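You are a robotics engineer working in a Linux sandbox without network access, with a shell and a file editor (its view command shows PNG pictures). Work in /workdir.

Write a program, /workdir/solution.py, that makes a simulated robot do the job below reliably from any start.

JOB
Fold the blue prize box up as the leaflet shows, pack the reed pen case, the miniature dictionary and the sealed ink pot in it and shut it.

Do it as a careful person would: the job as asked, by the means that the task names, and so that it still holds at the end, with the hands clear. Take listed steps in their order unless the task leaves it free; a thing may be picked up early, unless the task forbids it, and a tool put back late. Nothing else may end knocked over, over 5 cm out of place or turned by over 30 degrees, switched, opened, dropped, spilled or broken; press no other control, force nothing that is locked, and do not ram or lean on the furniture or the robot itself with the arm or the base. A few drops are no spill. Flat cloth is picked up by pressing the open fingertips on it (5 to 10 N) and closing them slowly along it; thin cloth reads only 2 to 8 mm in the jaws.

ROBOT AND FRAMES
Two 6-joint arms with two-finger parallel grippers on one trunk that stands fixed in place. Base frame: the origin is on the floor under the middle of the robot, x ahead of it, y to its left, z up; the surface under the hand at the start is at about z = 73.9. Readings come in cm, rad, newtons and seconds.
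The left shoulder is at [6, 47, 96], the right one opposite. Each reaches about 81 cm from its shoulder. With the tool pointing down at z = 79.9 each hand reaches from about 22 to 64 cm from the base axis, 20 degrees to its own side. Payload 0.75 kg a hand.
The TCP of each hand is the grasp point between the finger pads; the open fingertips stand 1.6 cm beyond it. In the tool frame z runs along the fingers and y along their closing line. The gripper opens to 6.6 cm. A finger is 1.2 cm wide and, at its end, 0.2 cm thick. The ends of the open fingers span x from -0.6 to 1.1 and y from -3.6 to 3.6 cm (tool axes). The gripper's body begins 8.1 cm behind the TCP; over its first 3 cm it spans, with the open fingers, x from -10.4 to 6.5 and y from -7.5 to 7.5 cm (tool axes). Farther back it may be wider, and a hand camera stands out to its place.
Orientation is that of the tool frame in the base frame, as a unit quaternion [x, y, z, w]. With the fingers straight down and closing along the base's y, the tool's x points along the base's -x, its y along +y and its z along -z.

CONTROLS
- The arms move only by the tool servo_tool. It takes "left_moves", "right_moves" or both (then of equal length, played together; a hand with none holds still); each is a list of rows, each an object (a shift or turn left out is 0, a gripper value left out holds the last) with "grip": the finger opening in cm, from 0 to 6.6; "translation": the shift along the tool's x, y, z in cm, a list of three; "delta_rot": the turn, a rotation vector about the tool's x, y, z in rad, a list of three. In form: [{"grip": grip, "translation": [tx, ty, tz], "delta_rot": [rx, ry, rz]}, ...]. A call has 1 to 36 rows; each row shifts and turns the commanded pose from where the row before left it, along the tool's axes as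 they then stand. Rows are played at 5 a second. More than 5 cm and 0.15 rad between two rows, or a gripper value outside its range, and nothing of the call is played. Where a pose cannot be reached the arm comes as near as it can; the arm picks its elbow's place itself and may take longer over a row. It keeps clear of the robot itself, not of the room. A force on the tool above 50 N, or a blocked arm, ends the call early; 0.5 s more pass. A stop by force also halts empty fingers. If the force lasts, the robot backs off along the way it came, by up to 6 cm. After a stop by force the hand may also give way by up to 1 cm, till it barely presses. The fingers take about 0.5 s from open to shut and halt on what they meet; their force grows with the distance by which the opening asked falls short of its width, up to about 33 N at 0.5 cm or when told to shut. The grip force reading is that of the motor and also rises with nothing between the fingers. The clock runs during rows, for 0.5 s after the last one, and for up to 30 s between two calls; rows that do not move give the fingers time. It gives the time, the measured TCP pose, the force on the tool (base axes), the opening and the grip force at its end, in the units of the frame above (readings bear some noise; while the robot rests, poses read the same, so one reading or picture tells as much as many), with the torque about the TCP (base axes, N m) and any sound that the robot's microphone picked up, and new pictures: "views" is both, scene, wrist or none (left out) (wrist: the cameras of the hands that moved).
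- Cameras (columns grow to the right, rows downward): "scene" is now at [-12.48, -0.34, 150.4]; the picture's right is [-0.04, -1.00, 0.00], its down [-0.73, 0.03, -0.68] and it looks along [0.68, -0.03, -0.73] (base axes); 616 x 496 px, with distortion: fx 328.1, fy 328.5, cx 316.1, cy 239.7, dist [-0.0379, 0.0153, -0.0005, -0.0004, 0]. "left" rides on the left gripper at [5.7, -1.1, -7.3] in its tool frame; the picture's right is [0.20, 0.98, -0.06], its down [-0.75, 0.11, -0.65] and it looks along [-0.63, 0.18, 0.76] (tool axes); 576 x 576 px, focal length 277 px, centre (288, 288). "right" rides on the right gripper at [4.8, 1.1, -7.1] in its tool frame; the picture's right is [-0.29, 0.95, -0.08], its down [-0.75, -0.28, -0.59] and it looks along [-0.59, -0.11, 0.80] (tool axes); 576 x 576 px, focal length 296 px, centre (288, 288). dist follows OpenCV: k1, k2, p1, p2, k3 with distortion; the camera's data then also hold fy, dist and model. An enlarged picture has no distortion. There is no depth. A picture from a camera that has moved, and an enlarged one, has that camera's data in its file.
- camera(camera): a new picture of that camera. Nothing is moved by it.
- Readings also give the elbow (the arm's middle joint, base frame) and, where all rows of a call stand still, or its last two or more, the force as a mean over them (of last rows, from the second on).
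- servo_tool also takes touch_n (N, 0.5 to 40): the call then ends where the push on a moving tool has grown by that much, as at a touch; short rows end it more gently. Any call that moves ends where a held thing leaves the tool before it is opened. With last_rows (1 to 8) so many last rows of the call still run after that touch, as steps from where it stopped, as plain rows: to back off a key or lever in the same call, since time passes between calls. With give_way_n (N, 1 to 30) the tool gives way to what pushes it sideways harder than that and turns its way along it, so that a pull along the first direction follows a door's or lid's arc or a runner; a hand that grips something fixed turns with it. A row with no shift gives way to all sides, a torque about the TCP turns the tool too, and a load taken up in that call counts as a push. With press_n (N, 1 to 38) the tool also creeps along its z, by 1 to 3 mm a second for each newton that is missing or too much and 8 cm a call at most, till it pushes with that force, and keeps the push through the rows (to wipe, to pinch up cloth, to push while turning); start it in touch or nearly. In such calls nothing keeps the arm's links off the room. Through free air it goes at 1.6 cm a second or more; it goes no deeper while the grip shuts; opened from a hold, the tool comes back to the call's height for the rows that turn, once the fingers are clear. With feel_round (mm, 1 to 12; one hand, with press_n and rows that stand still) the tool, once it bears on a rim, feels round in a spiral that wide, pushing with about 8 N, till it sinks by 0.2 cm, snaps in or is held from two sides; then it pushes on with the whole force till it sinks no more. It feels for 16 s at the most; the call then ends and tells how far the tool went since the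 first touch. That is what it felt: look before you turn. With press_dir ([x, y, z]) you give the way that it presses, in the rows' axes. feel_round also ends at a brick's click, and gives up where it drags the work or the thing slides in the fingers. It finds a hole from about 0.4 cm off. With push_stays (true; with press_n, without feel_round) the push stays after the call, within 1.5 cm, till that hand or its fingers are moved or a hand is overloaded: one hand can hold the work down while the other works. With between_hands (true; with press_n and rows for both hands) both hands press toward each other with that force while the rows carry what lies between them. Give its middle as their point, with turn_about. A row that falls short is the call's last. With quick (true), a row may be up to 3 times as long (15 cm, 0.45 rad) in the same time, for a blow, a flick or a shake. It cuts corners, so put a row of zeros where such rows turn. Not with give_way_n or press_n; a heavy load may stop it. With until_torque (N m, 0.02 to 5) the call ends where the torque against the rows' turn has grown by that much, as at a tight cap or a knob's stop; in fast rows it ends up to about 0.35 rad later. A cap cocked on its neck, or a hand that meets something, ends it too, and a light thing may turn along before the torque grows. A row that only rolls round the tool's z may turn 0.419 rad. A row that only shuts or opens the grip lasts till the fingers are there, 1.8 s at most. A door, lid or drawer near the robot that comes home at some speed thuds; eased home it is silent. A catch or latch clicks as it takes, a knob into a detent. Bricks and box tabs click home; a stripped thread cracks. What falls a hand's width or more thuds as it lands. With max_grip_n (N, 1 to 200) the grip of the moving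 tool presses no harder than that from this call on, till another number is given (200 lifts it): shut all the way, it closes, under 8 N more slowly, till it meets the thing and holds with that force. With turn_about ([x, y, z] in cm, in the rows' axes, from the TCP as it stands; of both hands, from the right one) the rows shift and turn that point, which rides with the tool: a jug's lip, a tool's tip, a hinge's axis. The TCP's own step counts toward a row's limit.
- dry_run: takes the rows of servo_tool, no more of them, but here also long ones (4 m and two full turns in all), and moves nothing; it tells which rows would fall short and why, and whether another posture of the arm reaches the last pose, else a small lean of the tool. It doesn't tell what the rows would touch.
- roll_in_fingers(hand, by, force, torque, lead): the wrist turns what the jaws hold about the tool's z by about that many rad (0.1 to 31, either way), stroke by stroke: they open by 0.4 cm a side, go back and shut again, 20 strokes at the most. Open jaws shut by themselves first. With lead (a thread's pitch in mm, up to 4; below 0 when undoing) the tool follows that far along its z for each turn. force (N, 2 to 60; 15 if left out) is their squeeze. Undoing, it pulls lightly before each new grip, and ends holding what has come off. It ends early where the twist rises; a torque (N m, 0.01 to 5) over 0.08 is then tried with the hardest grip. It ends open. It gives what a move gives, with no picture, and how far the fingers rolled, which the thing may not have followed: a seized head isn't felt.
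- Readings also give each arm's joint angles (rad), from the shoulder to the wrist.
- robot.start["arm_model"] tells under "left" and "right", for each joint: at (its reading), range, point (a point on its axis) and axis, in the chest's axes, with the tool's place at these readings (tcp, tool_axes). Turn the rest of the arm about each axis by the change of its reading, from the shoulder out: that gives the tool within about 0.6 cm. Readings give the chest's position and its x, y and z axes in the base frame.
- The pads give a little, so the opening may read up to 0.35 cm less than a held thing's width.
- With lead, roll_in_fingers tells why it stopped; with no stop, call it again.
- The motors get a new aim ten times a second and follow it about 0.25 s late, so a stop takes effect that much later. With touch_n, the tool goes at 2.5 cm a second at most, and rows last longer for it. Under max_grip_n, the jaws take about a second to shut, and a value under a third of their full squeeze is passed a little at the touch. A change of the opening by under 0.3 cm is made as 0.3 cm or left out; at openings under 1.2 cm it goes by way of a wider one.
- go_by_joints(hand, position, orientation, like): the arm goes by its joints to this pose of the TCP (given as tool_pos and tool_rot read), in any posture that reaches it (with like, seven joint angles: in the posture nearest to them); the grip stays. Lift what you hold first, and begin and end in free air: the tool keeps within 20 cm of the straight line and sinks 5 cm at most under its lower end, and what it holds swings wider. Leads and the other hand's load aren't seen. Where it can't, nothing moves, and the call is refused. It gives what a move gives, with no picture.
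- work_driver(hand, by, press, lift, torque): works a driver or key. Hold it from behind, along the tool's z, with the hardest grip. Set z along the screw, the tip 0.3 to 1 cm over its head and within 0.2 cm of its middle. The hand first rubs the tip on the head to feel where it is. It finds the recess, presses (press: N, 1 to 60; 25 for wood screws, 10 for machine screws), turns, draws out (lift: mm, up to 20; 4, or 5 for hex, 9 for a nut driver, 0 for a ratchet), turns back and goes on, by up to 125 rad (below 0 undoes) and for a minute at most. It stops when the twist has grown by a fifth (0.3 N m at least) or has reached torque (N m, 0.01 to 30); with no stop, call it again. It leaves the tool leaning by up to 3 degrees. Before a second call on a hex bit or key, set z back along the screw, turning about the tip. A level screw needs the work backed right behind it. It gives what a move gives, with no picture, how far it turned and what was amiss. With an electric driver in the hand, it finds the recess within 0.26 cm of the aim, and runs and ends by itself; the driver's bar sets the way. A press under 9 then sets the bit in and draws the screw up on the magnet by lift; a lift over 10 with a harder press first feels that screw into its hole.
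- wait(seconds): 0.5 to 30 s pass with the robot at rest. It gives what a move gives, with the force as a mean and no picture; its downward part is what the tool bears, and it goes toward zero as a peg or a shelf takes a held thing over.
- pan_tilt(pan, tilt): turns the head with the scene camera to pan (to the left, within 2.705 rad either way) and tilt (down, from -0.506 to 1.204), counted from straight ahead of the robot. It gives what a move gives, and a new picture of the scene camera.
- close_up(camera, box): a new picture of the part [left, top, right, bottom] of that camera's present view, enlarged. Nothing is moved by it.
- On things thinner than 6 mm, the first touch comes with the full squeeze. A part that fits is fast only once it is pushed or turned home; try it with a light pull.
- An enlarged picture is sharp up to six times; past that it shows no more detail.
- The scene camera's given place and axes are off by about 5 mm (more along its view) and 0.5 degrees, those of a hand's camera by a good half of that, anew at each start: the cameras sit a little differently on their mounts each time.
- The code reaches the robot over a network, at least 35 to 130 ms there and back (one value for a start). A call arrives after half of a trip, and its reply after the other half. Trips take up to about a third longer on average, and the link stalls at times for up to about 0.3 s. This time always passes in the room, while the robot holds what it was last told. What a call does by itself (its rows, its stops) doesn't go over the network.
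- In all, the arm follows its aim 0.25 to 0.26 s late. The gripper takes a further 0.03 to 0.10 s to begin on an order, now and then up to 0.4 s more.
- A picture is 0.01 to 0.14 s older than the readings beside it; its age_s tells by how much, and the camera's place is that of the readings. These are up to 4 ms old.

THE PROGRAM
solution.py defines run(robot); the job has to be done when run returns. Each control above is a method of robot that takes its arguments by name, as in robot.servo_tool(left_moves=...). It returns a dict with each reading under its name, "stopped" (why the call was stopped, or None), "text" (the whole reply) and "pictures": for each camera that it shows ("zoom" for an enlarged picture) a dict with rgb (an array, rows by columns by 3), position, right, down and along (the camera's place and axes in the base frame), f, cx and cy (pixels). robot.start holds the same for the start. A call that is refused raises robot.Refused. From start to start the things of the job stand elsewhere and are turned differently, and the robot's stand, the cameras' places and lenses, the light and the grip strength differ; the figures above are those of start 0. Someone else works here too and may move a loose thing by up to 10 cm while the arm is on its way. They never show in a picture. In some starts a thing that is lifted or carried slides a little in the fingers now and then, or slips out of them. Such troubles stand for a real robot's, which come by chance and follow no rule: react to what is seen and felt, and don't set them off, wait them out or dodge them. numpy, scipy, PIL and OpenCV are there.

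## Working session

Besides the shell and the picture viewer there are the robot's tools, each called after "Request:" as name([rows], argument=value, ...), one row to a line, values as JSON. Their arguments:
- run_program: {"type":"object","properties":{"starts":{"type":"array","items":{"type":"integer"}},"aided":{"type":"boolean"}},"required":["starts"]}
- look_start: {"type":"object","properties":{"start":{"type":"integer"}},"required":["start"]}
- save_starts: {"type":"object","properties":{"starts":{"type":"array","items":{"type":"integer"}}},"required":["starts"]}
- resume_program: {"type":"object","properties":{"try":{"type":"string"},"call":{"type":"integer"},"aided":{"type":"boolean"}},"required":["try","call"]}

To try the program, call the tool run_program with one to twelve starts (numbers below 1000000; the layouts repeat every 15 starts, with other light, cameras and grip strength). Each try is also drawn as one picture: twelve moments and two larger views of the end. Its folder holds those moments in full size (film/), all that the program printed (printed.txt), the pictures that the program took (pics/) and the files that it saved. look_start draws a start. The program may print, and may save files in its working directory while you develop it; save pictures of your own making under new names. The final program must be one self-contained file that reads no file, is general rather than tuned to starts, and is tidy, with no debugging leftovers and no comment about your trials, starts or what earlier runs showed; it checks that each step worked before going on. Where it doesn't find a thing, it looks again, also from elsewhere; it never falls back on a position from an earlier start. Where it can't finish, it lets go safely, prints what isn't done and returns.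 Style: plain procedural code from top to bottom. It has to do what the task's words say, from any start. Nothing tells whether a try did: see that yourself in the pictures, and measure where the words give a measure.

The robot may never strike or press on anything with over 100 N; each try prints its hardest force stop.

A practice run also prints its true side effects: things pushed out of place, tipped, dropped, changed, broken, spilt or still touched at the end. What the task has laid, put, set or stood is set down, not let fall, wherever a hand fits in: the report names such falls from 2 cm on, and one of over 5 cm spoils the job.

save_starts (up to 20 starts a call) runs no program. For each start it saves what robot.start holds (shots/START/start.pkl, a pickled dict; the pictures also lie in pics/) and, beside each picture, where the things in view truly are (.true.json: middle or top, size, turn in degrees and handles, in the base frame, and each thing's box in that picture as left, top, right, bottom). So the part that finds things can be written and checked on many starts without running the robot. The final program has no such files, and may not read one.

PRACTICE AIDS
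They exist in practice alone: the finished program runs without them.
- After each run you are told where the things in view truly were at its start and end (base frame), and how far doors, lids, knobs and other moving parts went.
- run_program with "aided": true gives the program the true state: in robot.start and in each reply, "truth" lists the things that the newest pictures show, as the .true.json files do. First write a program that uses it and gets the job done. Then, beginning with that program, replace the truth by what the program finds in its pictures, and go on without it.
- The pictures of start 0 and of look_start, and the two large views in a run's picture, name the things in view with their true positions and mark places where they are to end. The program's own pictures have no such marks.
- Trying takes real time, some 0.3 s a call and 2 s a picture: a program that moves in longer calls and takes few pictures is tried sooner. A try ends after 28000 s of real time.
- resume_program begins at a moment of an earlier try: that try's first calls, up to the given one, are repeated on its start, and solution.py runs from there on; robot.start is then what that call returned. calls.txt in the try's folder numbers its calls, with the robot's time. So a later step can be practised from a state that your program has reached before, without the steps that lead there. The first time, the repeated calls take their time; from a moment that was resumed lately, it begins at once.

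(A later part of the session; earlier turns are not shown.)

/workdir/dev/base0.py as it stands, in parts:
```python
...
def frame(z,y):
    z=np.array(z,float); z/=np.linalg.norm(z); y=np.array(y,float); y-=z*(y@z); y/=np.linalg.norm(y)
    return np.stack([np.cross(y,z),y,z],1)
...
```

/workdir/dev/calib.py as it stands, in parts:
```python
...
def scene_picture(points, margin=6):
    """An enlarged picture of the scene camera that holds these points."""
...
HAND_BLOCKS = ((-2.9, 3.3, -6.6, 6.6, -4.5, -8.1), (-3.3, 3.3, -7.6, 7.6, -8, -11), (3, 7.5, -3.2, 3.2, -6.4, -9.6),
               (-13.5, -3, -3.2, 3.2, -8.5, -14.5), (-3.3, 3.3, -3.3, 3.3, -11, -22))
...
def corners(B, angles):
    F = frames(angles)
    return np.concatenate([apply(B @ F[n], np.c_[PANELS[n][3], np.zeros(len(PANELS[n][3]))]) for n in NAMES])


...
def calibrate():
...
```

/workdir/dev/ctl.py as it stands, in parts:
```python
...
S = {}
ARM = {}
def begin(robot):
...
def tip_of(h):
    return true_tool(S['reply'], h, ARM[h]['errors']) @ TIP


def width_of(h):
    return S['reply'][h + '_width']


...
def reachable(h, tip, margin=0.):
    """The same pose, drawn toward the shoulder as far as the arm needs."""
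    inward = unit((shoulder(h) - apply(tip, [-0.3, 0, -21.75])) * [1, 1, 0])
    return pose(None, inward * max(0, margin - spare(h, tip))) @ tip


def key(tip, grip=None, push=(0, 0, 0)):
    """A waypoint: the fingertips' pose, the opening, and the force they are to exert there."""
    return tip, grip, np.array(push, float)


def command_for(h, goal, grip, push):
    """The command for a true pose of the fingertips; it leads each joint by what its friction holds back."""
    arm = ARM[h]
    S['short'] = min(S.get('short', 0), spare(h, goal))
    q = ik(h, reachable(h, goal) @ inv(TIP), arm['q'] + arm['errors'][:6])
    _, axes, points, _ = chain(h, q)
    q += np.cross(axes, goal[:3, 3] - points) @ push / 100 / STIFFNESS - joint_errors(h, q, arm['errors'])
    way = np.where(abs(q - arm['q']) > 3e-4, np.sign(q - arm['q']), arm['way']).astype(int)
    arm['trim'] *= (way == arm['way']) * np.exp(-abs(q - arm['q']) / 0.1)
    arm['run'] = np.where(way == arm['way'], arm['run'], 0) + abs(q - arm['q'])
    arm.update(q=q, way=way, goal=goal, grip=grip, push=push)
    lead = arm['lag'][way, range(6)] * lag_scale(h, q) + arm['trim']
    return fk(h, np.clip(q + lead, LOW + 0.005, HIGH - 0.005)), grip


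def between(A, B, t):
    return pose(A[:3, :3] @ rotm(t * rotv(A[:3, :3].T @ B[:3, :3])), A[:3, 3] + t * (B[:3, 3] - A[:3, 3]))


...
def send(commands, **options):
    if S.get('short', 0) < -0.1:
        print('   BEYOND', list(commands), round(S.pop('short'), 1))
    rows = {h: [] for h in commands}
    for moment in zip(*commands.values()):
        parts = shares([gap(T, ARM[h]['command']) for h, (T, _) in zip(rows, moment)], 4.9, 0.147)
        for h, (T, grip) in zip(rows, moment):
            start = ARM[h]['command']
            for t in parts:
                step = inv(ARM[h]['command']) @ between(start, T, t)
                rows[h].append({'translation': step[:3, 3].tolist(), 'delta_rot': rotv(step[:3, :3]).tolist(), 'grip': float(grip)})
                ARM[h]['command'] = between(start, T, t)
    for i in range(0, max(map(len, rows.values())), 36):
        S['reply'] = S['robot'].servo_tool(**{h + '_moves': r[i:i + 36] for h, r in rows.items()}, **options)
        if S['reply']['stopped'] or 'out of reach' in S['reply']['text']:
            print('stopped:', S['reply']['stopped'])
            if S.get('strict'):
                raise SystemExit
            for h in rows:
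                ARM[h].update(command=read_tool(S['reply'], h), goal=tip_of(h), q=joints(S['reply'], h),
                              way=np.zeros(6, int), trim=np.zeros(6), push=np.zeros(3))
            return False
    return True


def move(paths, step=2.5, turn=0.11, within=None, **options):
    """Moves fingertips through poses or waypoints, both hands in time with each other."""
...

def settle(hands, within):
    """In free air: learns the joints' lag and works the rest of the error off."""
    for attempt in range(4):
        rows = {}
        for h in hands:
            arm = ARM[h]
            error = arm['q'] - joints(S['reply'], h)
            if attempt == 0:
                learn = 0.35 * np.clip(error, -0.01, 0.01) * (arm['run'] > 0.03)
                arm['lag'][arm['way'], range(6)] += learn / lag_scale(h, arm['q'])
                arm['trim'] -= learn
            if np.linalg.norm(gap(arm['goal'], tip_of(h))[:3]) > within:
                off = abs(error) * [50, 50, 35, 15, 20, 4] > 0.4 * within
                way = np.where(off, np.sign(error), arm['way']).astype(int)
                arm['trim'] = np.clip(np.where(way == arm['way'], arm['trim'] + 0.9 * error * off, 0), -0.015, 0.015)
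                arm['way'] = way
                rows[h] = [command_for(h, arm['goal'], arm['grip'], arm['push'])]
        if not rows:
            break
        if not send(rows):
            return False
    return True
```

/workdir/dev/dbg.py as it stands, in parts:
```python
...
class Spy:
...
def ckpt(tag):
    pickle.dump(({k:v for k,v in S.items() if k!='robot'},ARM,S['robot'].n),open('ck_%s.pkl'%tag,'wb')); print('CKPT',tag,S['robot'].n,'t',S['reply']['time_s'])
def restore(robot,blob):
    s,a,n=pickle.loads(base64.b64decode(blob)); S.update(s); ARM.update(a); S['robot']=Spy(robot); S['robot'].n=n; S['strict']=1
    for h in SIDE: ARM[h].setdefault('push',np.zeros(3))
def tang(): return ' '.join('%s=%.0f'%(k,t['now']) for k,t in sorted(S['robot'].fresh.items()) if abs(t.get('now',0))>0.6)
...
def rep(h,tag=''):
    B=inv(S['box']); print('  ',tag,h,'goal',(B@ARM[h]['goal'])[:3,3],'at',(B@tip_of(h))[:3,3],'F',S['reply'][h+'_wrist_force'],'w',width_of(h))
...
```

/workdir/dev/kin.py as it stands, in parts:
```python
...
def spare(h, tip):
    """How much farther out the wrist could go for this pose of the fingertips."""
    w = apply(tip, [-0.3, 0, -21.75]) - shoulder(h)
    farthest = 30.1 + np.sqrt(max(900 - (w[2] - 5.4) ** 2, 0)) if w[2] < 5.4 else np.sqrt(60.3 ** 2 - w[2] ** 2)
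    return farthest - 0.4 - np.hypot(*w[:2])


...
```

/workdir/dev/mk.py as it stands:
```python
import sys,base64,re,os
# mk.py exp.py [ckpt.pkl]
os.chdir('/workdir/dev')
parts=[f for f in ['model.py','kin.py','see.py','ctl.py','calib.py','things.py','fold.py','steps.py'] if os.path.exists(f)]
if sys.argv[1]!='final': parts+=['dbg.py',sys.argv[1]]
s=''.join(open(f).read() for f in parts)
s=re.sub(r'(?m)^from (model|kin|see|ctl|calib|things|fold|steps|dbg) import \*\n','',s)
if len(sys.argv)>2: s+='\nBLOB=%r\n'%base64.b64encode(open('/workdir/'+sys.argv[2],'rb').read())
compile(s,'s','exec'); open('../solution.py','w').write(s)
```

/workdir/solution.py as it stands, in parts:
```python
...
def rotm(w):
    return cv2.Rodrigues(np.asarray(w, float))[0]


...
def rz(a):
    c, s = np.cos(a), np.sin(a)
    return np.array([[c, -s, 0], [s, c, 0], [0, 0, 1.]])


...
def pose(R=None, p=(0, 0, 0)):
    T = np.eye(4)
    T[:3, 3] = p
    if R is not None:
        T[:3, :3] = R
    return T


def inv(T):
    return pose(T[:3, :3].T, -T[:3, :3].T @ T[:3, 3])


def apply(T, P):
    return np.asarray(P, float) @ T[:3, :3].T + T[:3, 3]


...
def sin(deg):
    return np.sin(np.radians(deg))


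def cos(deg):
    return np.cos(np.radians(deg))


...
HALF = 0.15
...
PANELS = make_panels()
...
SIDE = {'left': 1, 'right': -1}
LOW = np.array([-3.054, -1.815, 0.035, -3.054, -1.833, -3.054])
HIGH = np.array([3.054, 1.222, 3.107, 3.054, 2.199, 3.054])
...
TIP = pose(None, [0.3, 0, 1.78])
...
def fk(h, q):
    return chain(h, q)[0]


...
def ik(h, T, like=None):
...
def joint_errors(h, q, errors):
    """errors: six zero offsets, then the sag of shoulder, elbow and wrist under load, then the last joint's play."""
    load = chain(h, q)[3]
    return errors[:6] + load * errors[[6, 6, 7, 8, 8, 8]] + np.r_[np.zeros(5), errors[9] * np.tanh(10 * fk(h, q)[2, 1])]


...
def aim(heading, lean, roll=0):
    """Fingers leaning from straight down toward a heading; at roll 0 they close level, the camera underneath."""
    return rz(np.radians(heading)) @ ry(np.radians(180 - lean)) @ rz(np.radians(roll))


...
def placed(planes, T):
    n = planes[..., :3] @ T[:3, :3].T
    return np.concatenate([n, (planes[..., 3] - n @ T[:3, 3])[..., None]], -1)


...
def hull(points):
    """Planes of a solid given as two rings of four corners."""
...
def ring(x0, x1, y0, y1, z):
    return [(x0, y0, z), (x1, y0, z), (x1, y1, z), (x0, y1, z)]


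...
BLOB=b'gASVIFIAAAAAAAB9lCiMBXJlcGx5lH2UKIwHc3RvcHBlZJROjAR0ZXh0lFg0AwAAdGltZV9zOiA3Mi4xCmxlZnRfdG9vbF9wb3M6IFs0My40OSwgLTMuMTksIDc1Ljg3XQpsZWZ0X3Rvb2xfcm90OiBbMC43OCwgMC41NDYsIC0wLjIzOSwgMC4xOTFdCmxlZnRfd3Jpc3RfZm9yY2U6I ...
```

```bash
cd /workdir
cd dev; python3 - <<'E'
s=open('ctl.py').read()
s=s.replace('''def settle(hands, within):''','''def swing(h, goal):
    """Poses on the way to a goal with every joint turning evenly, which keeps the wrist from flipping."""
    a, b = (ik(h, reachable(h, tip) @ inv(TIP)) for tip in (ARM[h]['goal'], goal))
    return [fk(h, a + t * (b - a)) @ TIP for t in np.linspace(0, 1, 7)[1:]]


def settle(hands, within):''')
s=s.replace("""    rows = {h: [] for h in commands}
    for moment""","""    S.get('check', len)(commands)
    rows = {h: [] for h in commands}
    for moment""")
open('ctl.py','w').write(s)
E
cat >> dbg.py <<'E'
def edge_pts(p,step=1.0):
    p=np.array(p,float); out=[]
    for a,b in [(i,(i+1)%4) for i in range(4)]+[(4+i,4+(i+1)%4) for i in range(4)]+[(i,i+4) for i in range(4)]:
        out+=list(np.linspace(p[a],p[b],int(np.linalg.norm(p[a]-p[b])/step)+2))
    return np.array(out)
BLK=[ring(*b[:4],b[4])+ring(*b[:4],b[5]) for b in HAND_BLOCKS]
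BODYP=np.concatenate([edge_pts(b) for b in BLK]); BODYS=[hull(b) for b in BLK]
FING=[ring(-0.2,.8,0,s*.26,1.78)+ring(-2.8,2.4,s*.6,s*3.3,-5.5) for s in (-1,1)]; FINGP=[edge_pts(f) for f in FING]; FINGS=[hull(f) for f in FING]
def hand_geo(T,w):
    return apply(T,np.concatenate([BODYP,FINGP[0]-[0,w/2,0],FINGP[1]+[0,w/2,0]])), placed(np.array(BODYS+[placed(FINGS[0],pose(None,(0,-w/2,0))),placed(FINGS[1],pose(None,(0,w/2,0)))]),T)
def sdist(P,solids): return (solids[...,:3]@P.T+solids[...,3:]).max(1).min()
def check(commands):
    n=max(map(len,commands.values())); m={}
    def low(k,v): m[k]=min(m.get(k,99),v)
    for i in range(n):
        G={}
        for h in SIDE:
            T,w=commands[h][i] if h in commands else (ARM[h]['command'],ARM[h]['grip'])
            q=ik(h,T); G[h]=hand_geo(fk(h,q+joint_errors(h,q,ARM[h]['errors'])),w)
            if h in commands:
                P=hand_geo(T,w)[0]
                low(h+' slab',np.maximum(P[:,0]-17.8,P[:,2]-83.5).min()-1); low(h+' q5',np.degrees(q[4])-10); low(h+' lim',np.degrees(np.minimum(q-LOW,HIGH-q)[[0,3,4,5]].min())-4)
                if 'box' in S: low(h+' low',G[h][0][:len(BODYP),2].min()-S['box'][2,3]-1.5); low(h+' far',62-G[h][0][:,0].max())
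        low('hands',min(sdist(G['left'][0],G['right'][1]),sdist(G['right'][0],G['left'][1]))-1)
    bad={k:round(float(v),1) for k,v in m.items() if v<0}
    if bad: print('   CHECK',S['robot'].n+1,bad)
def true_box():
    r=S['robot']; f=r.truth['floor']; ys=[f['yaw']]
    for k,off in(('back',0),('front',180),('near',90),('far',-90)):
        if k in r.fresh: a=r.fresh[k]['axis']; ys.append((np.degrees(np.arctan2(a[1],a[0]))-off+180)%360-180)
    return pose(rz(np.radians(np.mean(ys))),f['centre'])
def record(pic,tag):
    r=S['robot']; Image.fromarray(pic['rgb']).save('s_%03d_%s.png'%(r.n,tag))
    pickle.dump(dict(pic={k:v for k,v in pic.items() if k not in('rgb','soft','blue','linear')},S={k:({a:b for a,b in v.items() if a!='pictures'} if k=='reply' else v) for k,v in S.items() if k not in('robot','check')},ARM={h:{k:v for k,v in ARM[h].items() if k!='views'} for h in SIDE},fresh=r.fresh,truth=r.truth),open('s_%03d_%s.pkl'%(r.n,tag),'wb'))
def tlook(tag):
    pic=scene_picture(corners(S['box'],S['angles']),10); r=S['robot']
    if 'toff' not in S: S['toff']=S['box']@inv(true_box())
    S['box']=S['toff']@true_box(); S['angles']={k:t['now'] for k,t in r.truth.items() if 'now' in t}; record(pic,tag); f=r.truth['floor']
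    print('%s #%d t%.0f'%(tag,r.n,S['reply']['time_s']),tang(),f['centre'],f['yaw'],f['tilt'])
E
python3 - <<'E'
s=open('dbg.py').read()
s=s.replace("if k!='robot'},ARM","if k not in('robot','check')},ARM").replace("S['strict']=1\n","S['strict']=1; S['check']=check\n")
open('dbg.py','w').write(s)
E
cat > fake.py <<'E'
# dry run of solution.py against an ideal kinematic robot (no physics): shows CHECK/BEYOND prints
import sys,runpy,os,numpy as np,pickle
os.makedirs('/tmp/fake',exist_ok=True); os.chdir('/tmp/fake')
g={}; exec(compile(open('/workdir/solution.py').read(),'solution.py','exec'),g)
class Fake:
    class Refused(Exception): pass
    start=pickle.load(open('/workdir/shots/6/start.pkl','rb')); t=0
    def out(s):
        o=dict(stopped=None,text='',time_s=s.t,pictures={})
        for h,k in g['SIDE'].items():
            a=g['ARM'][h]; q=a['q']; T=g['fk'](h,q); q=q*[-k,1,1,-k,1,-k]
            o.update({h+'_joint angles':list(np.insert(q,2,0)),h+'_tool_pos':list(T[:3,3]),h+'_tool_rot':list(g['Rot'].from_matrix(T[:3,:3]).as_quat()),h+'_width':max(a['grip'],s.w.get(h,0)),h+'_wrist_force':[0,0,0],h+'_grasp_force':0})
        return o
    w={}
    def servo_tool(s,**k):
        for h in g['SIDE']:
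            if h+'_moves' in k and 'max_grip_n' in k: s.w[h]=4.4*(k['max_grip_n']<6)
        s.t+=.6+.2*max(len(v) for n,v in k.items() if n.endswith('moves')); return s.out()
    def wait(s,seconds): s.t+=seconds; return s.out()
for n in ('tlook','snap','hsnap','ckpt'): g[n]=lambda *a,**k:print('--',a[0] if a else '',g['S']['robot'].n)
g['rep']=lambda *a:0
g['run'](Fake())
E
cat > fold.py <<'E'
from calib import *
# ---------------------------------------------------------------- folding

OTHER = {'left': 'right', 'right': 'left'}
WORK = (43, -8)


def wait(seconds):
    S['reply'] = S['robot'].wait(seconds=seconds)


def raised(tip, height):
    return pose(tip[:3, :3], [*tip[:2, 3], max(tip[2, 3], S['box'][2, 3] + height)])


def travel(goals, height=8, within=0.25):
    """Up, across and down to waypoints."""
    paths = {}
    for h, (goal, grip, _) in goals.items():
        start, end = raised(ARM[h]['goal'], height), raised(goal, height)
        a, b = (ik(h, reachable(h, tip) @ inv(TIP)) for tip in (start, end))
        way = [raised(fk(h, a + t * (b - a)) @ TIP, height) for t in np.linspace(0, 1, 5)]
        paths[h] = [way[0]] + [key(tip, grip) for tip in way[1:] + [goal]]
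    return move(paths, step=3, turn=0.14, within=within)


def hold(h, u, v, R, force=18):
    spot = lambda z: S['box'] @ pose(R, (u, v, z))
    travel({h: key(spot(1.5), 0)}, within=0.4)
    move({h: [spot(0.6), key(spot(0.35), push=-force * Z)]}, step=0.3)


def shift_blank(target):
    spots = {'right': (0, -4), 'left': (0, 19)}
    tips = lambda B, z, force=0: {h: key(pose(aim(-60 * SIDE[h], 25, 0), apply(B, [*spots[h], z])), 0, -force * Z) for h in SIDE}
    B = S['box']
    travel(tips(B, 1.5), within=0.4)
    keys = [tips(B, 0.6), tips(B, 0.35, 5)] + [tips(between(B, target, t), 0.35, 5) for t in np.linspace(0.2, 1, 5)] + [tips(target, 2)]
    move({h: [k[h] for k in keys] for h in SIDE}, step=0.6)


def crease_frame(name, along):
    """On a flat crease: x toward the panel's free edge, z up."""
    _, point, axis, _ = PANELS[name]
    axis = np.array([*axis, 0.])
    return S['box'] @ pose(np.stack([np.cross(Z, axis), -axis, Z], 1), np.array([*point, 0.]) + along * abs(axis))


def pad(C, R, x, z, width):
    """The pose that has the tip of the outer finger's pad at x, z of a crease's frame."""
    return pose(R, apply(C, [x, 0, z]) - np.sign(R[:, 1] @ C[:3, 0]) * R[:, 1] * width / 2)


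def tilted(C, R, tilt):
    return rotm(np.radians(tilt) * C[:3, 1]) @ S['box'][:3, :3] @ R


def lift_edge(h, C, R, length, squeeze=2.5):
    low = 0.48 * abs(R[2, 0]) + 0.26 * abs(R[2, 1]) - HALF
    travel({h: key(pad(C, R, length + 0.6, low + 1, 6.6), 6.6)}, within=0.2)
    move({h: [pad(C, R, length + 0.6, low + 0.3, 6.6), key(pad(C, R, length + 0.6, low, 6.6), push=-2 * Z)]}, step=0.3); rep(h)
    down = ARM[h]['goal']
    move({h: [key(down, 2, -2 * Z)] * 4}, max_grip_n=squeeze); rep(h)
    at = lambda a: pose(None, C[:3, :3] @ [length * (cos(a) - 1), 0, length * sin(a)]) @ down
    for part in ((1, 2, 4, 6), (9, 12, 16), (20, 25, 30)):
        move({h: [at(a) for a in part]}); rep(h); tlook('lift')


def push_over(h, C, R, radius, start, end, width=6.6):
    way = [key(pad(C, R, radius * cos(a) + HALF * sin(a), radius * sin(a) - HALF * cos(a), width), width) for a in np.linspace(start, end, 12)]
    move({h: way}, step=0.6, max_grip_n=200); rep(h)
    wait(7); tlook('held')
    move({h: way[::-2]})
E
cat > e6.py <<'E'
def run(robot):
    restore(robot,BLOB); tlook('start')
    W=pose(None,(*WORK,S['box'][2,3])); shift_blank(W); S['box']=W; tlook('moved')
    hold('left',0,3.5,aim(-90,38,70)); tlook('hold'); ckpt('a')
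    for name,sq in (('far',2.5),('near',1.5)):
        C=crease_frame(name,-2); R=tilted(C,aim(90,20,0),8)
        lift_edge('right',C,R,4.32,sq)
        travel({'right':key(raised(ARM['right']['goal'],8),6.6)}); tlook('free')
E
python3 mk.py e6.py runs/013_start6/ck_cal.pkl; python3 fake.py
```

```text
-- start 31
-- moved 33
   CHECK 34 {'hands': -1.6}
   CHECK 35 {'left low': -4.4}
-- hold 35
-- a 35
   CHECK 36 {'right far': -0.8}
   CHECK 37 {'right far': -0.6}
   CHECK 38 {'right far': -0.6}
   CHECK 39 {'right far': -1.1}
-- lift 39
   CHECK 40 {'right far': -0.9}
-- lift 40
   CHECK 41 {'right far': -0.4}
-- lift 41
   CHECK 42 {'right far': -0.1}
-- free 42
   CHECK 43 {'right far': -0.0}
   CHECK 44 {'hands': -0.6}
   CHECK 45 {'hands': -0.6}
-- lift 46
-- lift 47
-- lift 48
-- free 49
```

```bash
cd /workdir/dev; python3 - <<'E'
s=open('ctl.py').read()
s=s.replace("""    S['short'] = min(S.get('short', 0), spare(h, goal))
""","""    S.get('note', max)(h, goal, grip) if 'note' in S else 0
""").replace("""    if S.get('short', 0) < -0.1:
        print('   BEYOND', list(commands), round(S.pop('short'), 1))
""","").replace("""    S.get('note', max)(h, goal, grip) if 'note' in S else 0
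""","").replace("""    S.get('check', len)(commands)
""","").replace("""            print('stopped:', S['reply']['stopped'])
            if S.get('strict'):
                raise SystemExit
""","")
open('ctl.py','w').write(s)
s=open('dbg.py').read()
a=s.index('def check('); b=s.index('def true_box')
s=s[:a]+'''_command_for,_send=command_for,send; PEND={h:[] for h in SIDE}
def command_for(h,goal,grip,push):
    PEND[h].append((goal,grip)); return _command_for(h,goal,grip,push)
def send(commands,**o):
    check(commands); ok=_send(commands,**o)
    if not ok and S.get('strict'): raise SystemExit
    return ok
def check(commands):
    n=max(map(len,commands.values())); m={}
    def low(k,v): m[k]=min(m.get(k,99),v)
    for i in list(range(n))[::-2]:
        G={}
        for h in SIDE:
            tip,w=PEND[h][i] if h in commands else (ARM[h]['goal'],ARM[h]['grip'])
            G[h]=hand_geo(reachable(h,tip)@inv(TIP),w)
            if h in commands:
                T=commands[h][i][0]; q=ik(h,T); P=hand_geo(T,w)[0]
                low(h+' slab',np.maximum(P[:,0]-17.8,P[:,2]-83.5).min()-1); low(h+' q5',np.degrees(q[4])-10); low(h+' lim',np.degrees(np.minimum(q-LOW,HIGH-q)[[0,3,4,5]].min())-4)
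                if 'box' in S:
                    low(h+' low',G[h][0][:len(BODYP),2].min()-S['box'][2,3]-1.5); low(h+' far',63.5-G[h][0][:,0].max())
                    low(h+' reach',spare(h,tip)+3*(tip[2,3]>S['box'][2,3]+6))
        low('hands',min(sdist(G['left'][0],G['right'][1]),sdist(G['right'][0],G['left'][1]))-1)
    for h in SIDE: PEND[h].clear()
    bad={k:round(float(v),1) for k,v in m.items() if v<-.05}
    if bad: print('   CHECK',S['robot'].n+1,bad)
'''+s[b:]
s=s.replace("; S['check']=check","")
open('dbg.py','w').write(s)
E
cat > e6.py <<'E'
def run(robot):
    restore(robot,BLOB); tlook('start')
    W=pose(None,(*WORK,S['box'][2,3])); shift_blank(W); S['box']=W
    travel({'right':key(W@pose(aim(90,20,0),(0,-12,8)),6.6)},within=9); tlook('moved')
    hold('left',0,3.5,aim(-90,38,70)); tlook('hold'); ckpt('a')
    for name,sq in (('far',2.5),('near',1.5)):
        C=crease_frame(name,-3); R=tilted(C,aim(90,20,0),8)
        lift_edge('right',C,R,4.32,sq)
        move({'right':[key(ARM['right']['goal'],6.6)]},max_grip_n=200)
        travel({'right':key(raised(ARM['right']['goal'],8),6.6)}); tlook('free')
E
python3 mk.py e6.py runs/013_start6/ck_cal.pkl; python3 fake.py | grep CHECK
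```

```text
   CHECK 36 {'left low': -0.7}
   CHECK 45 {'hands': -1.3}
   CHECK 46 {'hands': -1.8}
   CHECK 47 {'hands': -1.8}
   CHECK 48 {'hands': -1.6}
   CHECK 49 {'hands': -1.4}
   CHECK 50 {'hands': -1.1}
   CHECK 51 {'hands': -0.7}
```

Request:
resume_program(try="runs/013_start6", call=31, aided=true)

```text
start 6: the program ran to its end; ended at 103 s after 35 calls; force stops 0; side effects: prize is still touched; picture: runs/019_start6/film.png
truly, at the start (base frame, cm): blue prize box middle [40.3, -6.4, 74.6], turned 4.0 degrees; reed pen case middle [40.1, 31.8, 75.5], turned 10.0 degrees; blue prize box inside top [40.3, -6.2, 74.7], turned 4.0 degrees; miniature dictionary middle [50.1, -36.1, 75.8], turned -127.0 degrees; sealed ink pot middle [54.5, -25.7, 76.2], turned -128.0 degrees; blue prize box lid middle [39.2, 10.7, 74.6], turned to -0.0 degrees (shut 90.0, open 0.0); blue prize box back wall middle [39.7, 2.4, 74.6], turned to -0.0 degrees (shut 90.0, open 0.0); blue prize box left lid wing middle [29.4, 10.3, 74.6], turned to 0.0 degrees (shut 90.0, open 0.0); blue prize box left back ear middle [29.0, 1.6, 74.6], turned to 0.0 degrees (shut 90.0, open 0.0); blue prize box inner wall middle [41.3, -20.1, 74.6], turned to 0.0 degrees (shut 90.0, open 0.0); blue prize box lid flap middle [38.6, 18.5, 74.6], turned to 0.0 degrees (shut 90.0, open 0.0); blue prize box wall top middle [41.1, -17.7, 74.6], turned to -0.0 degrees (shut 90.0, open 0.0); blue prize box left side middle [29.6, -7.1, 74.6], turned to 0.0 degrees (shut 90.0, open 0.0); blue prize box right lid wing middle [48.9, 11.6, 74.6], turned to 0.0 degrees (shut 90.0, open 0.0); blue prize box front wall middle [40.9, -15.2, 74.6], turned to -0.0 degrees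 (shut 90.0, open 0.0); blue prize box right back ear middle [50.5, 3.1, 74.6], turned to 0.0 degrees (shut 90.0, open 0.0)
truly, at the end (base frame, cm): blue prize box middle [42.0, -8.3, 74.6], turned 1.0 degrees; reed pen case middle [40.1, 31.8, 75.5], turned 10.0 degrees; blue prize box inside top [42.0, -8.1, 74.7], turned 1.0 degrees; miniature dictionary middle [50.1, -36.1, 75.8], turned -127.0 degrees; blue prize box back wall middle [41.8, 0.6, 74.6], turned to 0.0 degrees (shut 90.0, open 0.0); blue prize box left side middle [31.2, -8.5, 74.6], turned to 0.0 degrees (shut 90.0, open 0.0); blue prize box left front ear middle [31.3, -17.5, 74.6], turned to 0.0 degrees (shut 90.0, open 0.0); blue prize box left back ear middle [31.0, 0.3, 74.6], turned to 0.0 degrees (shut 90.0, open 0.0); blue prize box right back ear middle [52.6, 0.7, 74.6], turned to 0.0 degrees (shut 90.0, open 0.0); blue prize box right side middle [52.8, -8.1, 74.6], turned to 0.0 degrees (shut 90.0, open 0.0); blue prize box lid middle [41.6, 8.9, 74.6], turned to -0.0 degrees (shut 90.0, open 0.0); blue prize box front wall middle [42.1, -17.1, 74.6], turned to 0.0 degrees (shut 90.0, open 0.0); blue prize box left lid wing middle [31.8, 8.9, 74.6], turned to 0.1 degrees (shut 90.0, open 0.0); blue prize box right lid wing middle [51.4, 9.3, 74.6], turned to 0.0 degrees (shut 90.0, open 0.0); blue prize box inner wall middle [42.2, -22.0, 74.6], turned to -0.0 degrees (shut 90.0, open 0.0); blue prize box right front ear middle [52.9, -17.1, 74.6], turned to 0.0 degrees (shut 90.0, open 0.0)
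truly, parts that move: blue prize box lid turns from 90 (shut) to 0 (open) degrees: -0 at the start, -0 to -0 on the way, -0 at the end; blue prize box back wall turns from 90 (shut) to 0 (open) degrees: -0 at the start, -0 to -0 on the way, 0 at the end; blue prize box left lid wing turns from 90 (shut) to 0 (open) degrees: 0 at the start, 0 to 0.1 on the way, 0.1 at the end; blue prize box left back ear turns from 90 (shut) to 0 (open) degrees: 0 at the start, 0 to 0 on the way, 0 at the end; blue prize box inner wall turns from 90 (shut) to 0 (open) degrees: 0 at the start, 0 to 0 on the way, -0 at the end; blue prize box lid flap turns from 90 (shut) to 0 (open) degrees: 0 at the start, 0 to 0 on the way, 0 at the end; blue prize box wall top turns from 90 (shut) to 0 (open) degrees: -0 at the start, -0 to -0 on the way, 0 at the end; blue prize box left side turns from 90 (shut) to 0 (open) degrees: 0 at the start, 0 to 0 on the way, 0 at the end
start #32 t43  [40.3, -6.4, 74.6] 4.0 0
moved #37 t56  [42.2, -8.3, 74.6] 2.0 0
   CHECK 39 {'left low': -0.7}
hold #40 t62  [42.1, -8.3, 74.6] 2.0 0
CKPT a 40 t 61.9
    right goal [10.3  -3.    0.51] at [10.33 -2.98  0.69] F [1.9, 0.5, 10.8] w 6.52
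    right goal [10.3  -3.    0.51] at [10.65 -3.05  0.53] F [-4.3, -4.0, 5.9] w 4.75
    right goal [10.28 -3.    0.96] at [10.59 -3.11  0.89] F [13.3, 5.8, -4.8] w 4.54
lift #45 t74 far=5 [42.0, -8.3, 74.6] 1.0 0
    right goal [10.27 -2.89  1.7 ] at [10.08 -2.91  1.68] F [8.1, 3.2, -3.3] w 3.24
lift #47 t76  [42.0, -8.3, 74.6] 1.0 0
    right goal [ 9.86 -2.89  2.67] at [ 9.89 -2.79  2.59] F [13.3, 7.4, -2.5] w 2.02
lift #49 t78  [42.0, -8.3, 74.6] 1.0 0
free #52 t82  [42.0, -8.3, 74.6] 1.0 0
   CHECK 53 {'hands': -1.3}
   CHECK 54 {'hands': -1.3}
   CHECK 55 {'hands': -1.8}
    right goal [-10.3   -3.     0.51] at [-10.36  -3.13   0.5 ] F [-0.7, 0.6, 6.2] w 6.59
   CHECK 56 {'hands': -1.8}
    right goal [-10.3   -3.     0.51] at [-10.63  -3.11   0.43] F [-3.8, -3.5, 12.6] w 5.98
   CHECK 57 {'hands': -1.7}
    right goal [-10.28  -3.     0.96] at [-10.28  -3.09   1.  ] F [1.8, 1.0, -5.3] w 4.32
lift #58 t95  [42.0, -8.3, 74.6] 1.0 0
   CHECK 59 {'hands': -1.6}
    right goal [-10.13  -3.     1.7 ] at [-9.98 -3.23  1.68] F [0.5, 1.1, -3.6] w 1.94
lift #60 t97  [42.0, -8.3, 74.6] 1.0 0
   CHECK 61 {'hands': -1.3}
    right goal [-9.72 -3.    2.67] at [-9.67 -3.32  2.59] F [-0.4, -0.2, -4.2] w 1.94
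lift #62 t98  [42.0, -8.3, 74.6] 1.0 0
   CHECK 63 {'hands': -0.8}
free #66 t103  [42.0, -8.3, 74.6] 1.0 0
```

```bash
cd /workdir/dev; cat > e6.py <<'E'
def test(h,name,C,R,length,squeeze):
    low = 0.48 * abs(R[2, 0]) + 0.26 * abs(R[2, 1]) - HALF
    def tell():
        S['robot'].close_up(camera='scene',box=[240,150,390,270]); t=tip_of(h); p=apply(inv(C),t[:3,3]+np.sign(R[:,1]@C[:3,0])*t[:3,1]*width_of(h)/2); a=S['robot'].truth[name]['now']
        print('  %s a=%.1f tip x %.2f z %.2f over corner %.2f w %.2f g %.1f'%(name,a,p[0],p[2]-low,p[2]-low-length*sin(a),width_of(h),S['reply'][h+'_grasp_force']),S['reply'][h+'_wrist_force'],S['robot'].truth['floor']['centre']); return a
    travel({h: key(pad(C, R, length + 0.5, low + 1, 6.6), 6.6)}, height=2, within=0.2)
    move({h: [pad(C, R, length + 0.5, low + 0.3, 6.6), key(pad(C, R, length + 0.5, low, 6.6), push=-1 * Z)]}, step=0.3); tell()
    down = ARM[h]['goal']
    move({h: [key(down, 1.5, -1 * Z)] * 4}, max_grip_n=squeeze); tell()
    at = lambda a: pose(None, C[:3, :3] @ [length * (cos(a) - 1), 0, length * sin(a)]) @ down
    last=0
    for a in (2,4,6,8,10,13,17,22):
        move({h: [at(a-1),at(a)]}); a=tell()
        if a<last-.5 or width_of(h)<1.7: break
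        last=a
    move({h:[key(ARM[h]['goal'],6.6)]},max_grip_n=200); tlook('free'); return a>15
def run(robot):
    restore(robot,BLOB); move({'left':[key(ARM['left']['goal'],push=-25*Z)]})
    for sq in (5,9):
        C=crease_frame('far',-3); R=tilted(C,aim(90,12,0),8)
        if sq==5: travel({'right':key(pad(C,R,5,3,6.6),6.6)})
        if test('right','far',C,R,4.32,sq): break
E
python3 mk.py e6.py runs/019_start6/ck_a.pkl
```

```text
(no output)
```

Request:
resume_program(try="runs/019_start6", call=40, aided=true)

```text
start 6: the program ran to its end; ended at 98 s after 32 calls; force stops 0; side effects: prize is still touched; picture: runs/020_start6/film.png
truly, at the start (base frame, cm): blue prize box middle [40.3, -6.4, 74.6], turned 4.0 degrees; reed pen case middle [40.1, 31.8, 75.5], turned 10.0 degrees; blue prize box inside top [40.3, -6.2, 74.7], turned 4.0 degrees; miniature dictionary middle [50.1, -36.1, 75.8], turned -127.0 degrees; sealed ink pot middle [54.5, -25.7, 76.2], turned -128.0 degrees; blue prize box lid middle [39.2, 10.7, 74.6], turned to -0.0 degrees (shut 90.0, open 0.0); blue prize box back wall middle [39.7, 2.4, 74.6], turned to -0.0 degrees (shut 90.0, open 0.0); blue prize box left lid wing middle [29.4, 10.3, 74.6], turned to 0.0 degrees (shut 90.0, open 0.0); blue prize box left back ear middle [29.0, 1.6, 74.6], turned to 0.0 degrees (shut 90.0, open 0.0); blue prize box inner wall middle [41.3, -20.1, 74.6], turned to 0.0 degrees (shut 90.0, open 0.0); blue prize box lid flap middle [38.6, 18.5, 74.6], turned to 0.0 degrees (shut 90.0, open 0.0); blue prize box wall top middle [41.1, -17.7, 74.6], turned to -0.0 degrees (shut 90.0, open 0.0); blue prize box left side middle [29.6, -7.1, 74.6], turned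 to 0.0 degrees (shut 90.0, open 0.0); blue prize box right lid wing middle [48.9, 11.6, 74.6], turned to 0.0 degrees (shut 90.0, open 0.0); blue prize box front wall middle [40.9, -15.2, 74.6], turned to -0.0 degrees (shut 90.0, open 0.0); blue prize box right back ear middle [50.5, 3.1, 74.6], turned to 0.0 degrees (shut 90.0, open 0.0)
truly, at the end (base frame, cm): blue prize box middle [42.0, -8.2, 74.6], turned 2.0 degrees; reed pen case middle [40.1, 31.8, 75.5], turned 10.0 degrees; blue prize box inside top [42.0, -8.0, 74.7], turned 2.0 degrees; miniature dictionary middle [50.1, -36.1, 75.8], turned -127.0 degrees; sealed ink pot middle [54.5, -25.7, 76.2], turned -128.0 degrees; blue prize box right side middle [52.8, -7.9, 74.6], turned to 0.0 degrees (shut 90.0, open 0.0); blue prize box back wall middle [41.8, 0.6, 74.6], turned to 0.0 degrees (shut 90.0, open 0.0); blue prize box right front ear middle [53.1, -16.9, 74.6], turned to 0.1 degrees (shut 90.0, open 0.0); blue prize box left back ear middle [31.0, 0.2, 74.6], turned to 0.0 degrees (shut 90.0, open 0.0); blue prize box left side middle [31.2, -8.5, 74.6], turned to 0.0 degrees (shut 90.0, open 0.0); blue prize box front wall middle [42.3, -17.0, 74.6], turned to 0.0 degrees (shut 90.0, open 0.0); blue prize box right back ear middle [52.6, 0.8, 74.6], turned to 0.1 degrees (shut 90.0, open 0.0); blue prize box lid middle [41.6, 8.9, 74.6], turned to -0.0 degrees (shut 90.0, open 0.0); blue prize box wall top middle [42.3, -19.5, 74.6], turned to 0.0 degrees (shut 90.0, open 0.0); blue prize box inner wall middle [42.4, -22.0, 74.6], turned to -0.0 degrees (shut 90.0, open 0.0); blue prize box left lid wing middle [31.8, 8.9, 74.6], turned to 0.1 degrees (shut 90.0, open 0.0)
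truly, parts that move: blue prize box lid turns from 90 (shut) to 0 (open) degrees: -0 at the start, -0 to -0 on the way, -0 at the end; blue prize box back wall turns from 90 (shut) to 0 (open) degrees: -0 at the start, -0 to -0 on the way, 0 at the end; blue prize box left lid wing turns from 90 (shut) to 0 (open) degrees: 0 at the start, 0 to 0.1 on the way, 0.1 at the end; blue prize box left back ear turns from 90 (shut) to 0 (open) degrees: 0 at the start, 0 to 0 on the way, 0 at the end; blue prize box inner wall turns from 90 (shut) to 0 (open) degrees: 0 at the start, 0 to 0 on the way, -0 at the end; blue prize box lid flap turns from 90 (shut) to 0 (open) degrees: 0 at the start, 0 to 0 on the way, 0 at the end; blue prize box wall top turns from 90 (shut) to 0 (open) degrees: -0 at the start, -0 to -0 on the way, 0 at the end; blue prize box left side turns from 90 (shut) to 0 (open) degrees: 0 at the start, 0 to 0 on the way, 0 at the end
   CHECK 41 {'left low': -0.7}
   CHECK 42 {'right reach': -0.5}
   CHECK 43 {'right reach': -0.5}
   CHECK 44 {'right reach': -0.5}
   CHECK 45 {'right reach': -0.5}
   CHECK 46 {'right reach': -0.5}
   CHECK 47 {'right reach': -0.6}
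   CHECK 48 {'right reach': -0.6}
   CHECK 49 {'right reach': -0.6}
   CHECK 50 {'right reach': -0.6}
   CHECK 51 {'right reach': -0.6}
   CHECK 52 {'right reach': -0.7}
  far a=-0.0 tip x 4.08 z 0.40 over corner 0.40 w 6.52 g 0.0 [6.3, 3.7, 14.4] [42.1, -8.2, 74.6]
   CHECK 54 {'right reach': -0.7}
  far a=-0.0 tip x 2.09 z 0.37 over corner 0.37 w 1.58 g 1.3 [-8.5, -6.8, 5.6] [42.0, -8.2, 74.6]
   CHECK 56 {'right reach': -0.7}
  far a=0.0 tip x 1.85 z 1.04 over corner 1.04 w 1.51 g 0.1 [13.8, 7.9, -1.5] [42.0, -8.2, 74.6]
   CHECK 58 {'right reach': -0.7}
free #59 t83  [42.0, -8.2, 74.6] 2.0 0
   CHECK 60 {'right reach': -0.5}
   CHECK 61 {'right reach': -0.5}
   CHECK 62 {'right reach': -0.5}
   CHECK 63 {'right reach': -0.5}
   CHECK 64 {'right reach': -0.5}
   CHECK 65 {'right reach': -0.7}
  far a=-0.0 tip x 4.14 z 0.38 over corner 0.38 w 6.48 g 0.0 [6.1, 2.1, 15.5] [42.0, -8.2, 74.6]
   CHECK 67 {'right reach': -0.7}
  far a=-0.0 tip x 1.96 z 0.38 over corner 0.38 w 1.51 g 1.0 [-6.7, -6.7, 5.9] [42.0, -8.2, 74.6]
   CHECK 69 {'right reach': -0.7}
  far a=0.0 tip x 1.80 z 1.05 over corner 1.05 w 1.48 g 0.0 [12.4, 7.3, -2.0] [42.0, -8.2, 74.6]
   CHECK 71 {'right reach': -0.7}
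free #72 t98  [42.0, -8.2, 74.6] 2.0 0
```

```bash
cd /workdir/dev; python3 - <<'E'
s=open('e6.py').read()
s=s[:s.index('def run')]+'''def run(robot):
    restore(robot,BLOB); move({'left':[key(ARM['left']['goal'],push=-25*Z)]})
    for sq in (5,9):
        C=crease_frame('far',-3); R=tilted(C,aim(90,26,0),4)
        if sq==5: travel({'right':key(pad(C,R,5,3,6.6),6.6)})
        if test('right','far',C,R,4.32,sq): break
'''
open('e6.py','w').write(s)
s=open('dbg.py').read()
s=s.replace("    if bad: print('   CHECK',S['robot'].n+1,bad)\n","    old=S.get('bad',{}); S['bad']=bad\n    if any(v<old.get(k,.3)-.3 for k,v in bad.items()): print('   CHECK',S['robot'].n+1,bad)\n")
open('dbg.py','w').write(s)
E
python3 mk.py e6.py runs/019_start6/ck_a.pkl
```

```text
(no output)
```

Request:
resume_program(try="runs/019_start6", call=40, aided=true)

```text
start 6: the program ran to its end; ended at 102 s after 34 calls; force stops 0; side effects: prize is still touched; picture: runs/021_start6/film.png
truly, at the start (base frame, cm): blue prize box middle [40.3, -6.4, 74.6], turned 4.0 degrees; reed pen case middle [40.1, 31.8, 75.5], turned 10.0 degrees; blue prize box inside top [40.3, -6.2, 74.7], turned 4.0 degrees; miniature dictionary middle [50.1, -36.1, 75.8], turned -127.0 degrees; sealed ink pot middle [54.5, -25.7, 76.2], turned -128.0 degrees; blue prize box lid middle [39.2, 10.7, 74.6], turned to -0.0 degrees (shut 90.0, open 0.0); blue prize box back wall middle [39.7, 2.4, 74.6], turned to -0.0 degrees (shut 90.0, open 0.0); blue prize box left lid wing middle [29.4, 10.3, 74.6], turned to 0.0 degrees (shut 90.0, open 0.0); blue prize box left back ear middle [29.0, 1.6, 74.6], turned to 0.0 degrees (shut 90.0, open 0.0); blue prize box inner wall middle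 [41.3, -20.1, 74.6], turned to 0.0 degrees (shut 90.0, open 0.0); blue prize box lid flap middle [38.6, 18.5, 74.6], turned to 0.0 degrees (shut 90.0, open 0.0); blue prize box wall top middle [41.1, -17.7, 74.6], turned to -0.0 degrees (shut 90.0, open 0.0); blue prize box left side middle [29.6, -7.1, 74.6], turned to 0.0 degrees (shut 90.0, open 0.0); blue prize box right lid wing middle [48.9, 11.6, 74.6], turned to 0.0 degrees (shut 90.0, open 0.0); blue prize box front wall middle [40.9, -15.2, 74.6], turned to -0.0 degrees (shut 90.0, open 0.0); blue prize box right back ear middle [50.5, 3.1, 74.6], turned to 0.0 degrees (shut 90.0, open 0.0)
truly, at the end (base frame, cm): blue prize box middle [41.5, -8.3, 74.6], turned -1.0 degrees; reed pen case middle [40.1, 31.8, 75.5], turned 10.0 degrees; blue prize box inside top [41.5, -8.1, 74.7], turned -1.0 degrees; miniature dictionary middle [50.1, -36.1, 75.8], turned -127.0 degrees; sealed ink pot middle [54.5, -25.7, 76.2], turned -128.0 degrees; blue prize box right side middle [52.3, -8.5, 74.6], turned to 0.2 degrees (shut 90.0, open 0.0); blue prize box back wall middle [41.6, 0.5, 74.6], turned to 0.1 degrees (shut 90.0, open 0.0); blue prize box right front ear middle [52.2, -17.5, 74.6], turned to 0.0 degrees (shut 90.0, open 0.0); blue prize box left back ear middle [30.9, 0.6, 74.6], turned to 0.0 degrees (shut 90.0, open 0.0); blue prize box left side middle [30.7, -8.1, 74.6], turned to 0.0 degrees (shut 90.0, open 0.0); blue prize box right back ear middle [52.4, 0.3, 74.6], turned to 0.1 degrees (shut 90.0, open 0.0); blue prize box front wall middle [41.4, -17.1, 74.6], turned to 0.1 degrees (shut 90.0, open 0.0); blue prize box lid middle [41.8, 8.8, 74.6], turned to -0.1 degrees (shut 90.0,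 open 0.0); blue prize box wall top middle [41.3, -19.6, 74.6], turned to 0.0 degrees (shut 90.0, open 0.0); blue prize box inner wall middle [41.3, -22.1, 74.6], turned to -0.0 degrees (shut 90.0, open 0.0); blue prize box left lid wing middle [32.0, 9.2, 74.6], turned to 0.1 degrees (shut 90.0, open 0.0)
truly, parts that move: blue prize box lid turns from 90 (shut) to 0 (open) degrees: -0 at the start, -0.1 to -0 on the way, -0.1 at the end; blue prize box back wall turns from 90 (shut) to 0 (open) degrees: -0 at the start, -0 to 0.1 on the way, 0.1 at the end; blue prize box left lid wing turns from 90 (shut) to 0 (open) degrees: 0 at the start, 0 to 0.1 on the way, 0.1 at the end; blue prize box left back ear turns from 90 (shut) to 0 (open) degrees: 0 at the start, 0 to 0 on the way, 0 at the end; blue prize box inner wall turns from 90 (shut) to 0 (open) degrees: 0 at the start, 0 to 0 on the way, -0 at the end; blue prize box lid flap turns from 90 (shut) to 0 (open) degrees: 0 at the start, 0 to 0 on the way, 0 at the end; blue prize box wall top turns from 90 (shut) to 0 (open) degrees: -0 at the start, -0 to -0 on the way, 0 at the end; blue prize box left side turns from 90 (shut) to 0 (open) degrees: 0 at the start, 0 to 0 on the way, 0 at the end
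   CHECK 41 {'left low': -0.7}
  far a=0.0 tip x 5.00 z 0.20 over corner 0.20 w 6.52 g 0.0 [2.7, -0.7, 12.3] [42.1, -8.2, 74.6]
  far a=0.0 tip x 4.13 z 0.21 over corner 0.21 w 4.18 g 4.2 [2.2, -0.6, 3.0] [42.0, -8.2, 74.6]
  far a=0.7 tip x 3.65 z 0.68 over corner 0.62 w 3.35 g 0.0 [9.2, 5.4, -2.9] [41.8, -8.2, 74.6]
  far a=0.2 tip x 2.41 z 0.47 over corner 0.45 w 1.84 g 0.1 [11.6, 5.7, -4.1] [41.8, -8.2, 74.6]
  far a=0.2 tip x 2.25 z 0.53 over corner 0.51 w 1.51 g 0.0 [10.5, 5.4, -3.9] [41.8, -8.2, 74.6]
free #61 t86  [41.9, -8.2, 74.6] 1.0 0
  far a=0.0 tip x 4.88 z 0.19 over corner 0.19 w 6.55 g 0.0 [0.8, -1.0, 6.3] [41.9, -8.2, 74.6]
  far a=0.7 tip x 4.05 z 0.25 over corner 0.20 w 3.71 g 6.5 [10.9, 4.1, 4.4] [41.7, -8.3, 74.6]
  far a=0.2 tip x 2.41 z 0.60 over corner 0.59 w 1.69 g 0.1 [5.2, 1.8, -3.8] [41.5, -8.3, 74.6]
free #74 t102  [41.5, -8.3, 74.6] -1.0 0
```

```bash
cd /workdir/dev; cat > e7.py <<'E'
def straddle(h,name,along,R0,length,squeeze,press,t0=4.5):
    C=crease_frame(name,along)
    def P(tilt,x,z,w):   # inner fingertip at x,z
        R=tilted(C,R0,tilt); return pose(R,apply(C,[x,0,z])+np.sign(R[:,1]@C[:3,0])*R[:,1]*w/2)
    def tell(tag=''):
        scene_picture(corners(S['box'],{})); t=tip_of(h); y=np.sign(t[:3,1]@C[:3,0])*t[:3,1]; p,q=[apply(inv(C),t[:3,3]+s*y*width_of(h)/2) for s in (1,-1)]; a=S['robot'].truth[name]['now']
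        print('  %s %s a=%.1f tilt %.1f'%(tag,name,a,-np.degrees(y[2])),p,q,'w %.2f g %.1f'%(width_of(h),S['reply'][h+'_grasp_force']),S['reply'][h+'_wrist_force'],S['robot'].truth['floor']['centre'][:2]); return a
    x=length+0.45-6.6
    travel({h:key(P(t0,x,1.4,6.6),6.6)},within=0.15)
    move({h:[P(t0,x,.7,6.6),key(P(t0,x,.45,6.6),push=-1*Z)]},step=.3); tell('down')
    move({h:[key(P(t0,x+.5-.2,.35,5.6),5.6,-1*Z)]*2}); tell('edge')
    x+=.3
    move({h:[key(P(t0-1.5*k,x,.25,5.6),5.6,-press*k*Z) for k in (.25,.5,.75,1)]}); tell('press')
    move({h:[key(P(t0-1.5,x,.25,5.6),3,-press*Z)]*2},max_grip_n=squeeze); tell('squeeze'); last=0
    for t in (1,-2,-5,-9,-14,-20):
        w=max(width_of(h),4.4)
        move({h:[key(P(t+d,x+(5.6-w)/2,.25,w),3,-press*Z) for d in (2,1,0)]}); a=tell()
        if a<last-.5 or width_of(h)<3.2: break
        last=a
    move({h:[key(P(t,x,.6,w),w)]},max_grip_n=200); move({h:[key(P(t,x-1,.8,6.6),6.6)]})
    travel({h:key(P(0,x,8,6.6),6.6)},within=9); tlook('free')
def run(robot):
    begin(Spy(robot)); S['hl']={h:{k:v for k,v in robot.start['pictures'][h].items() if k!='rgb'} for h in SIDE}; S['strict']=1
    calibrate(); tlook('cal'); ckpt('cal')
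    straddle('right','far',-3,aim(90,0,0),4.32,10,22)
    straddle('right','near',-3,aim(90,0,0),4.32,15,28)
E
sed -i "/print(h, seen\['count'\]/d" calib.py; python3 mk.py e7.py
```

```text
(no output)
```

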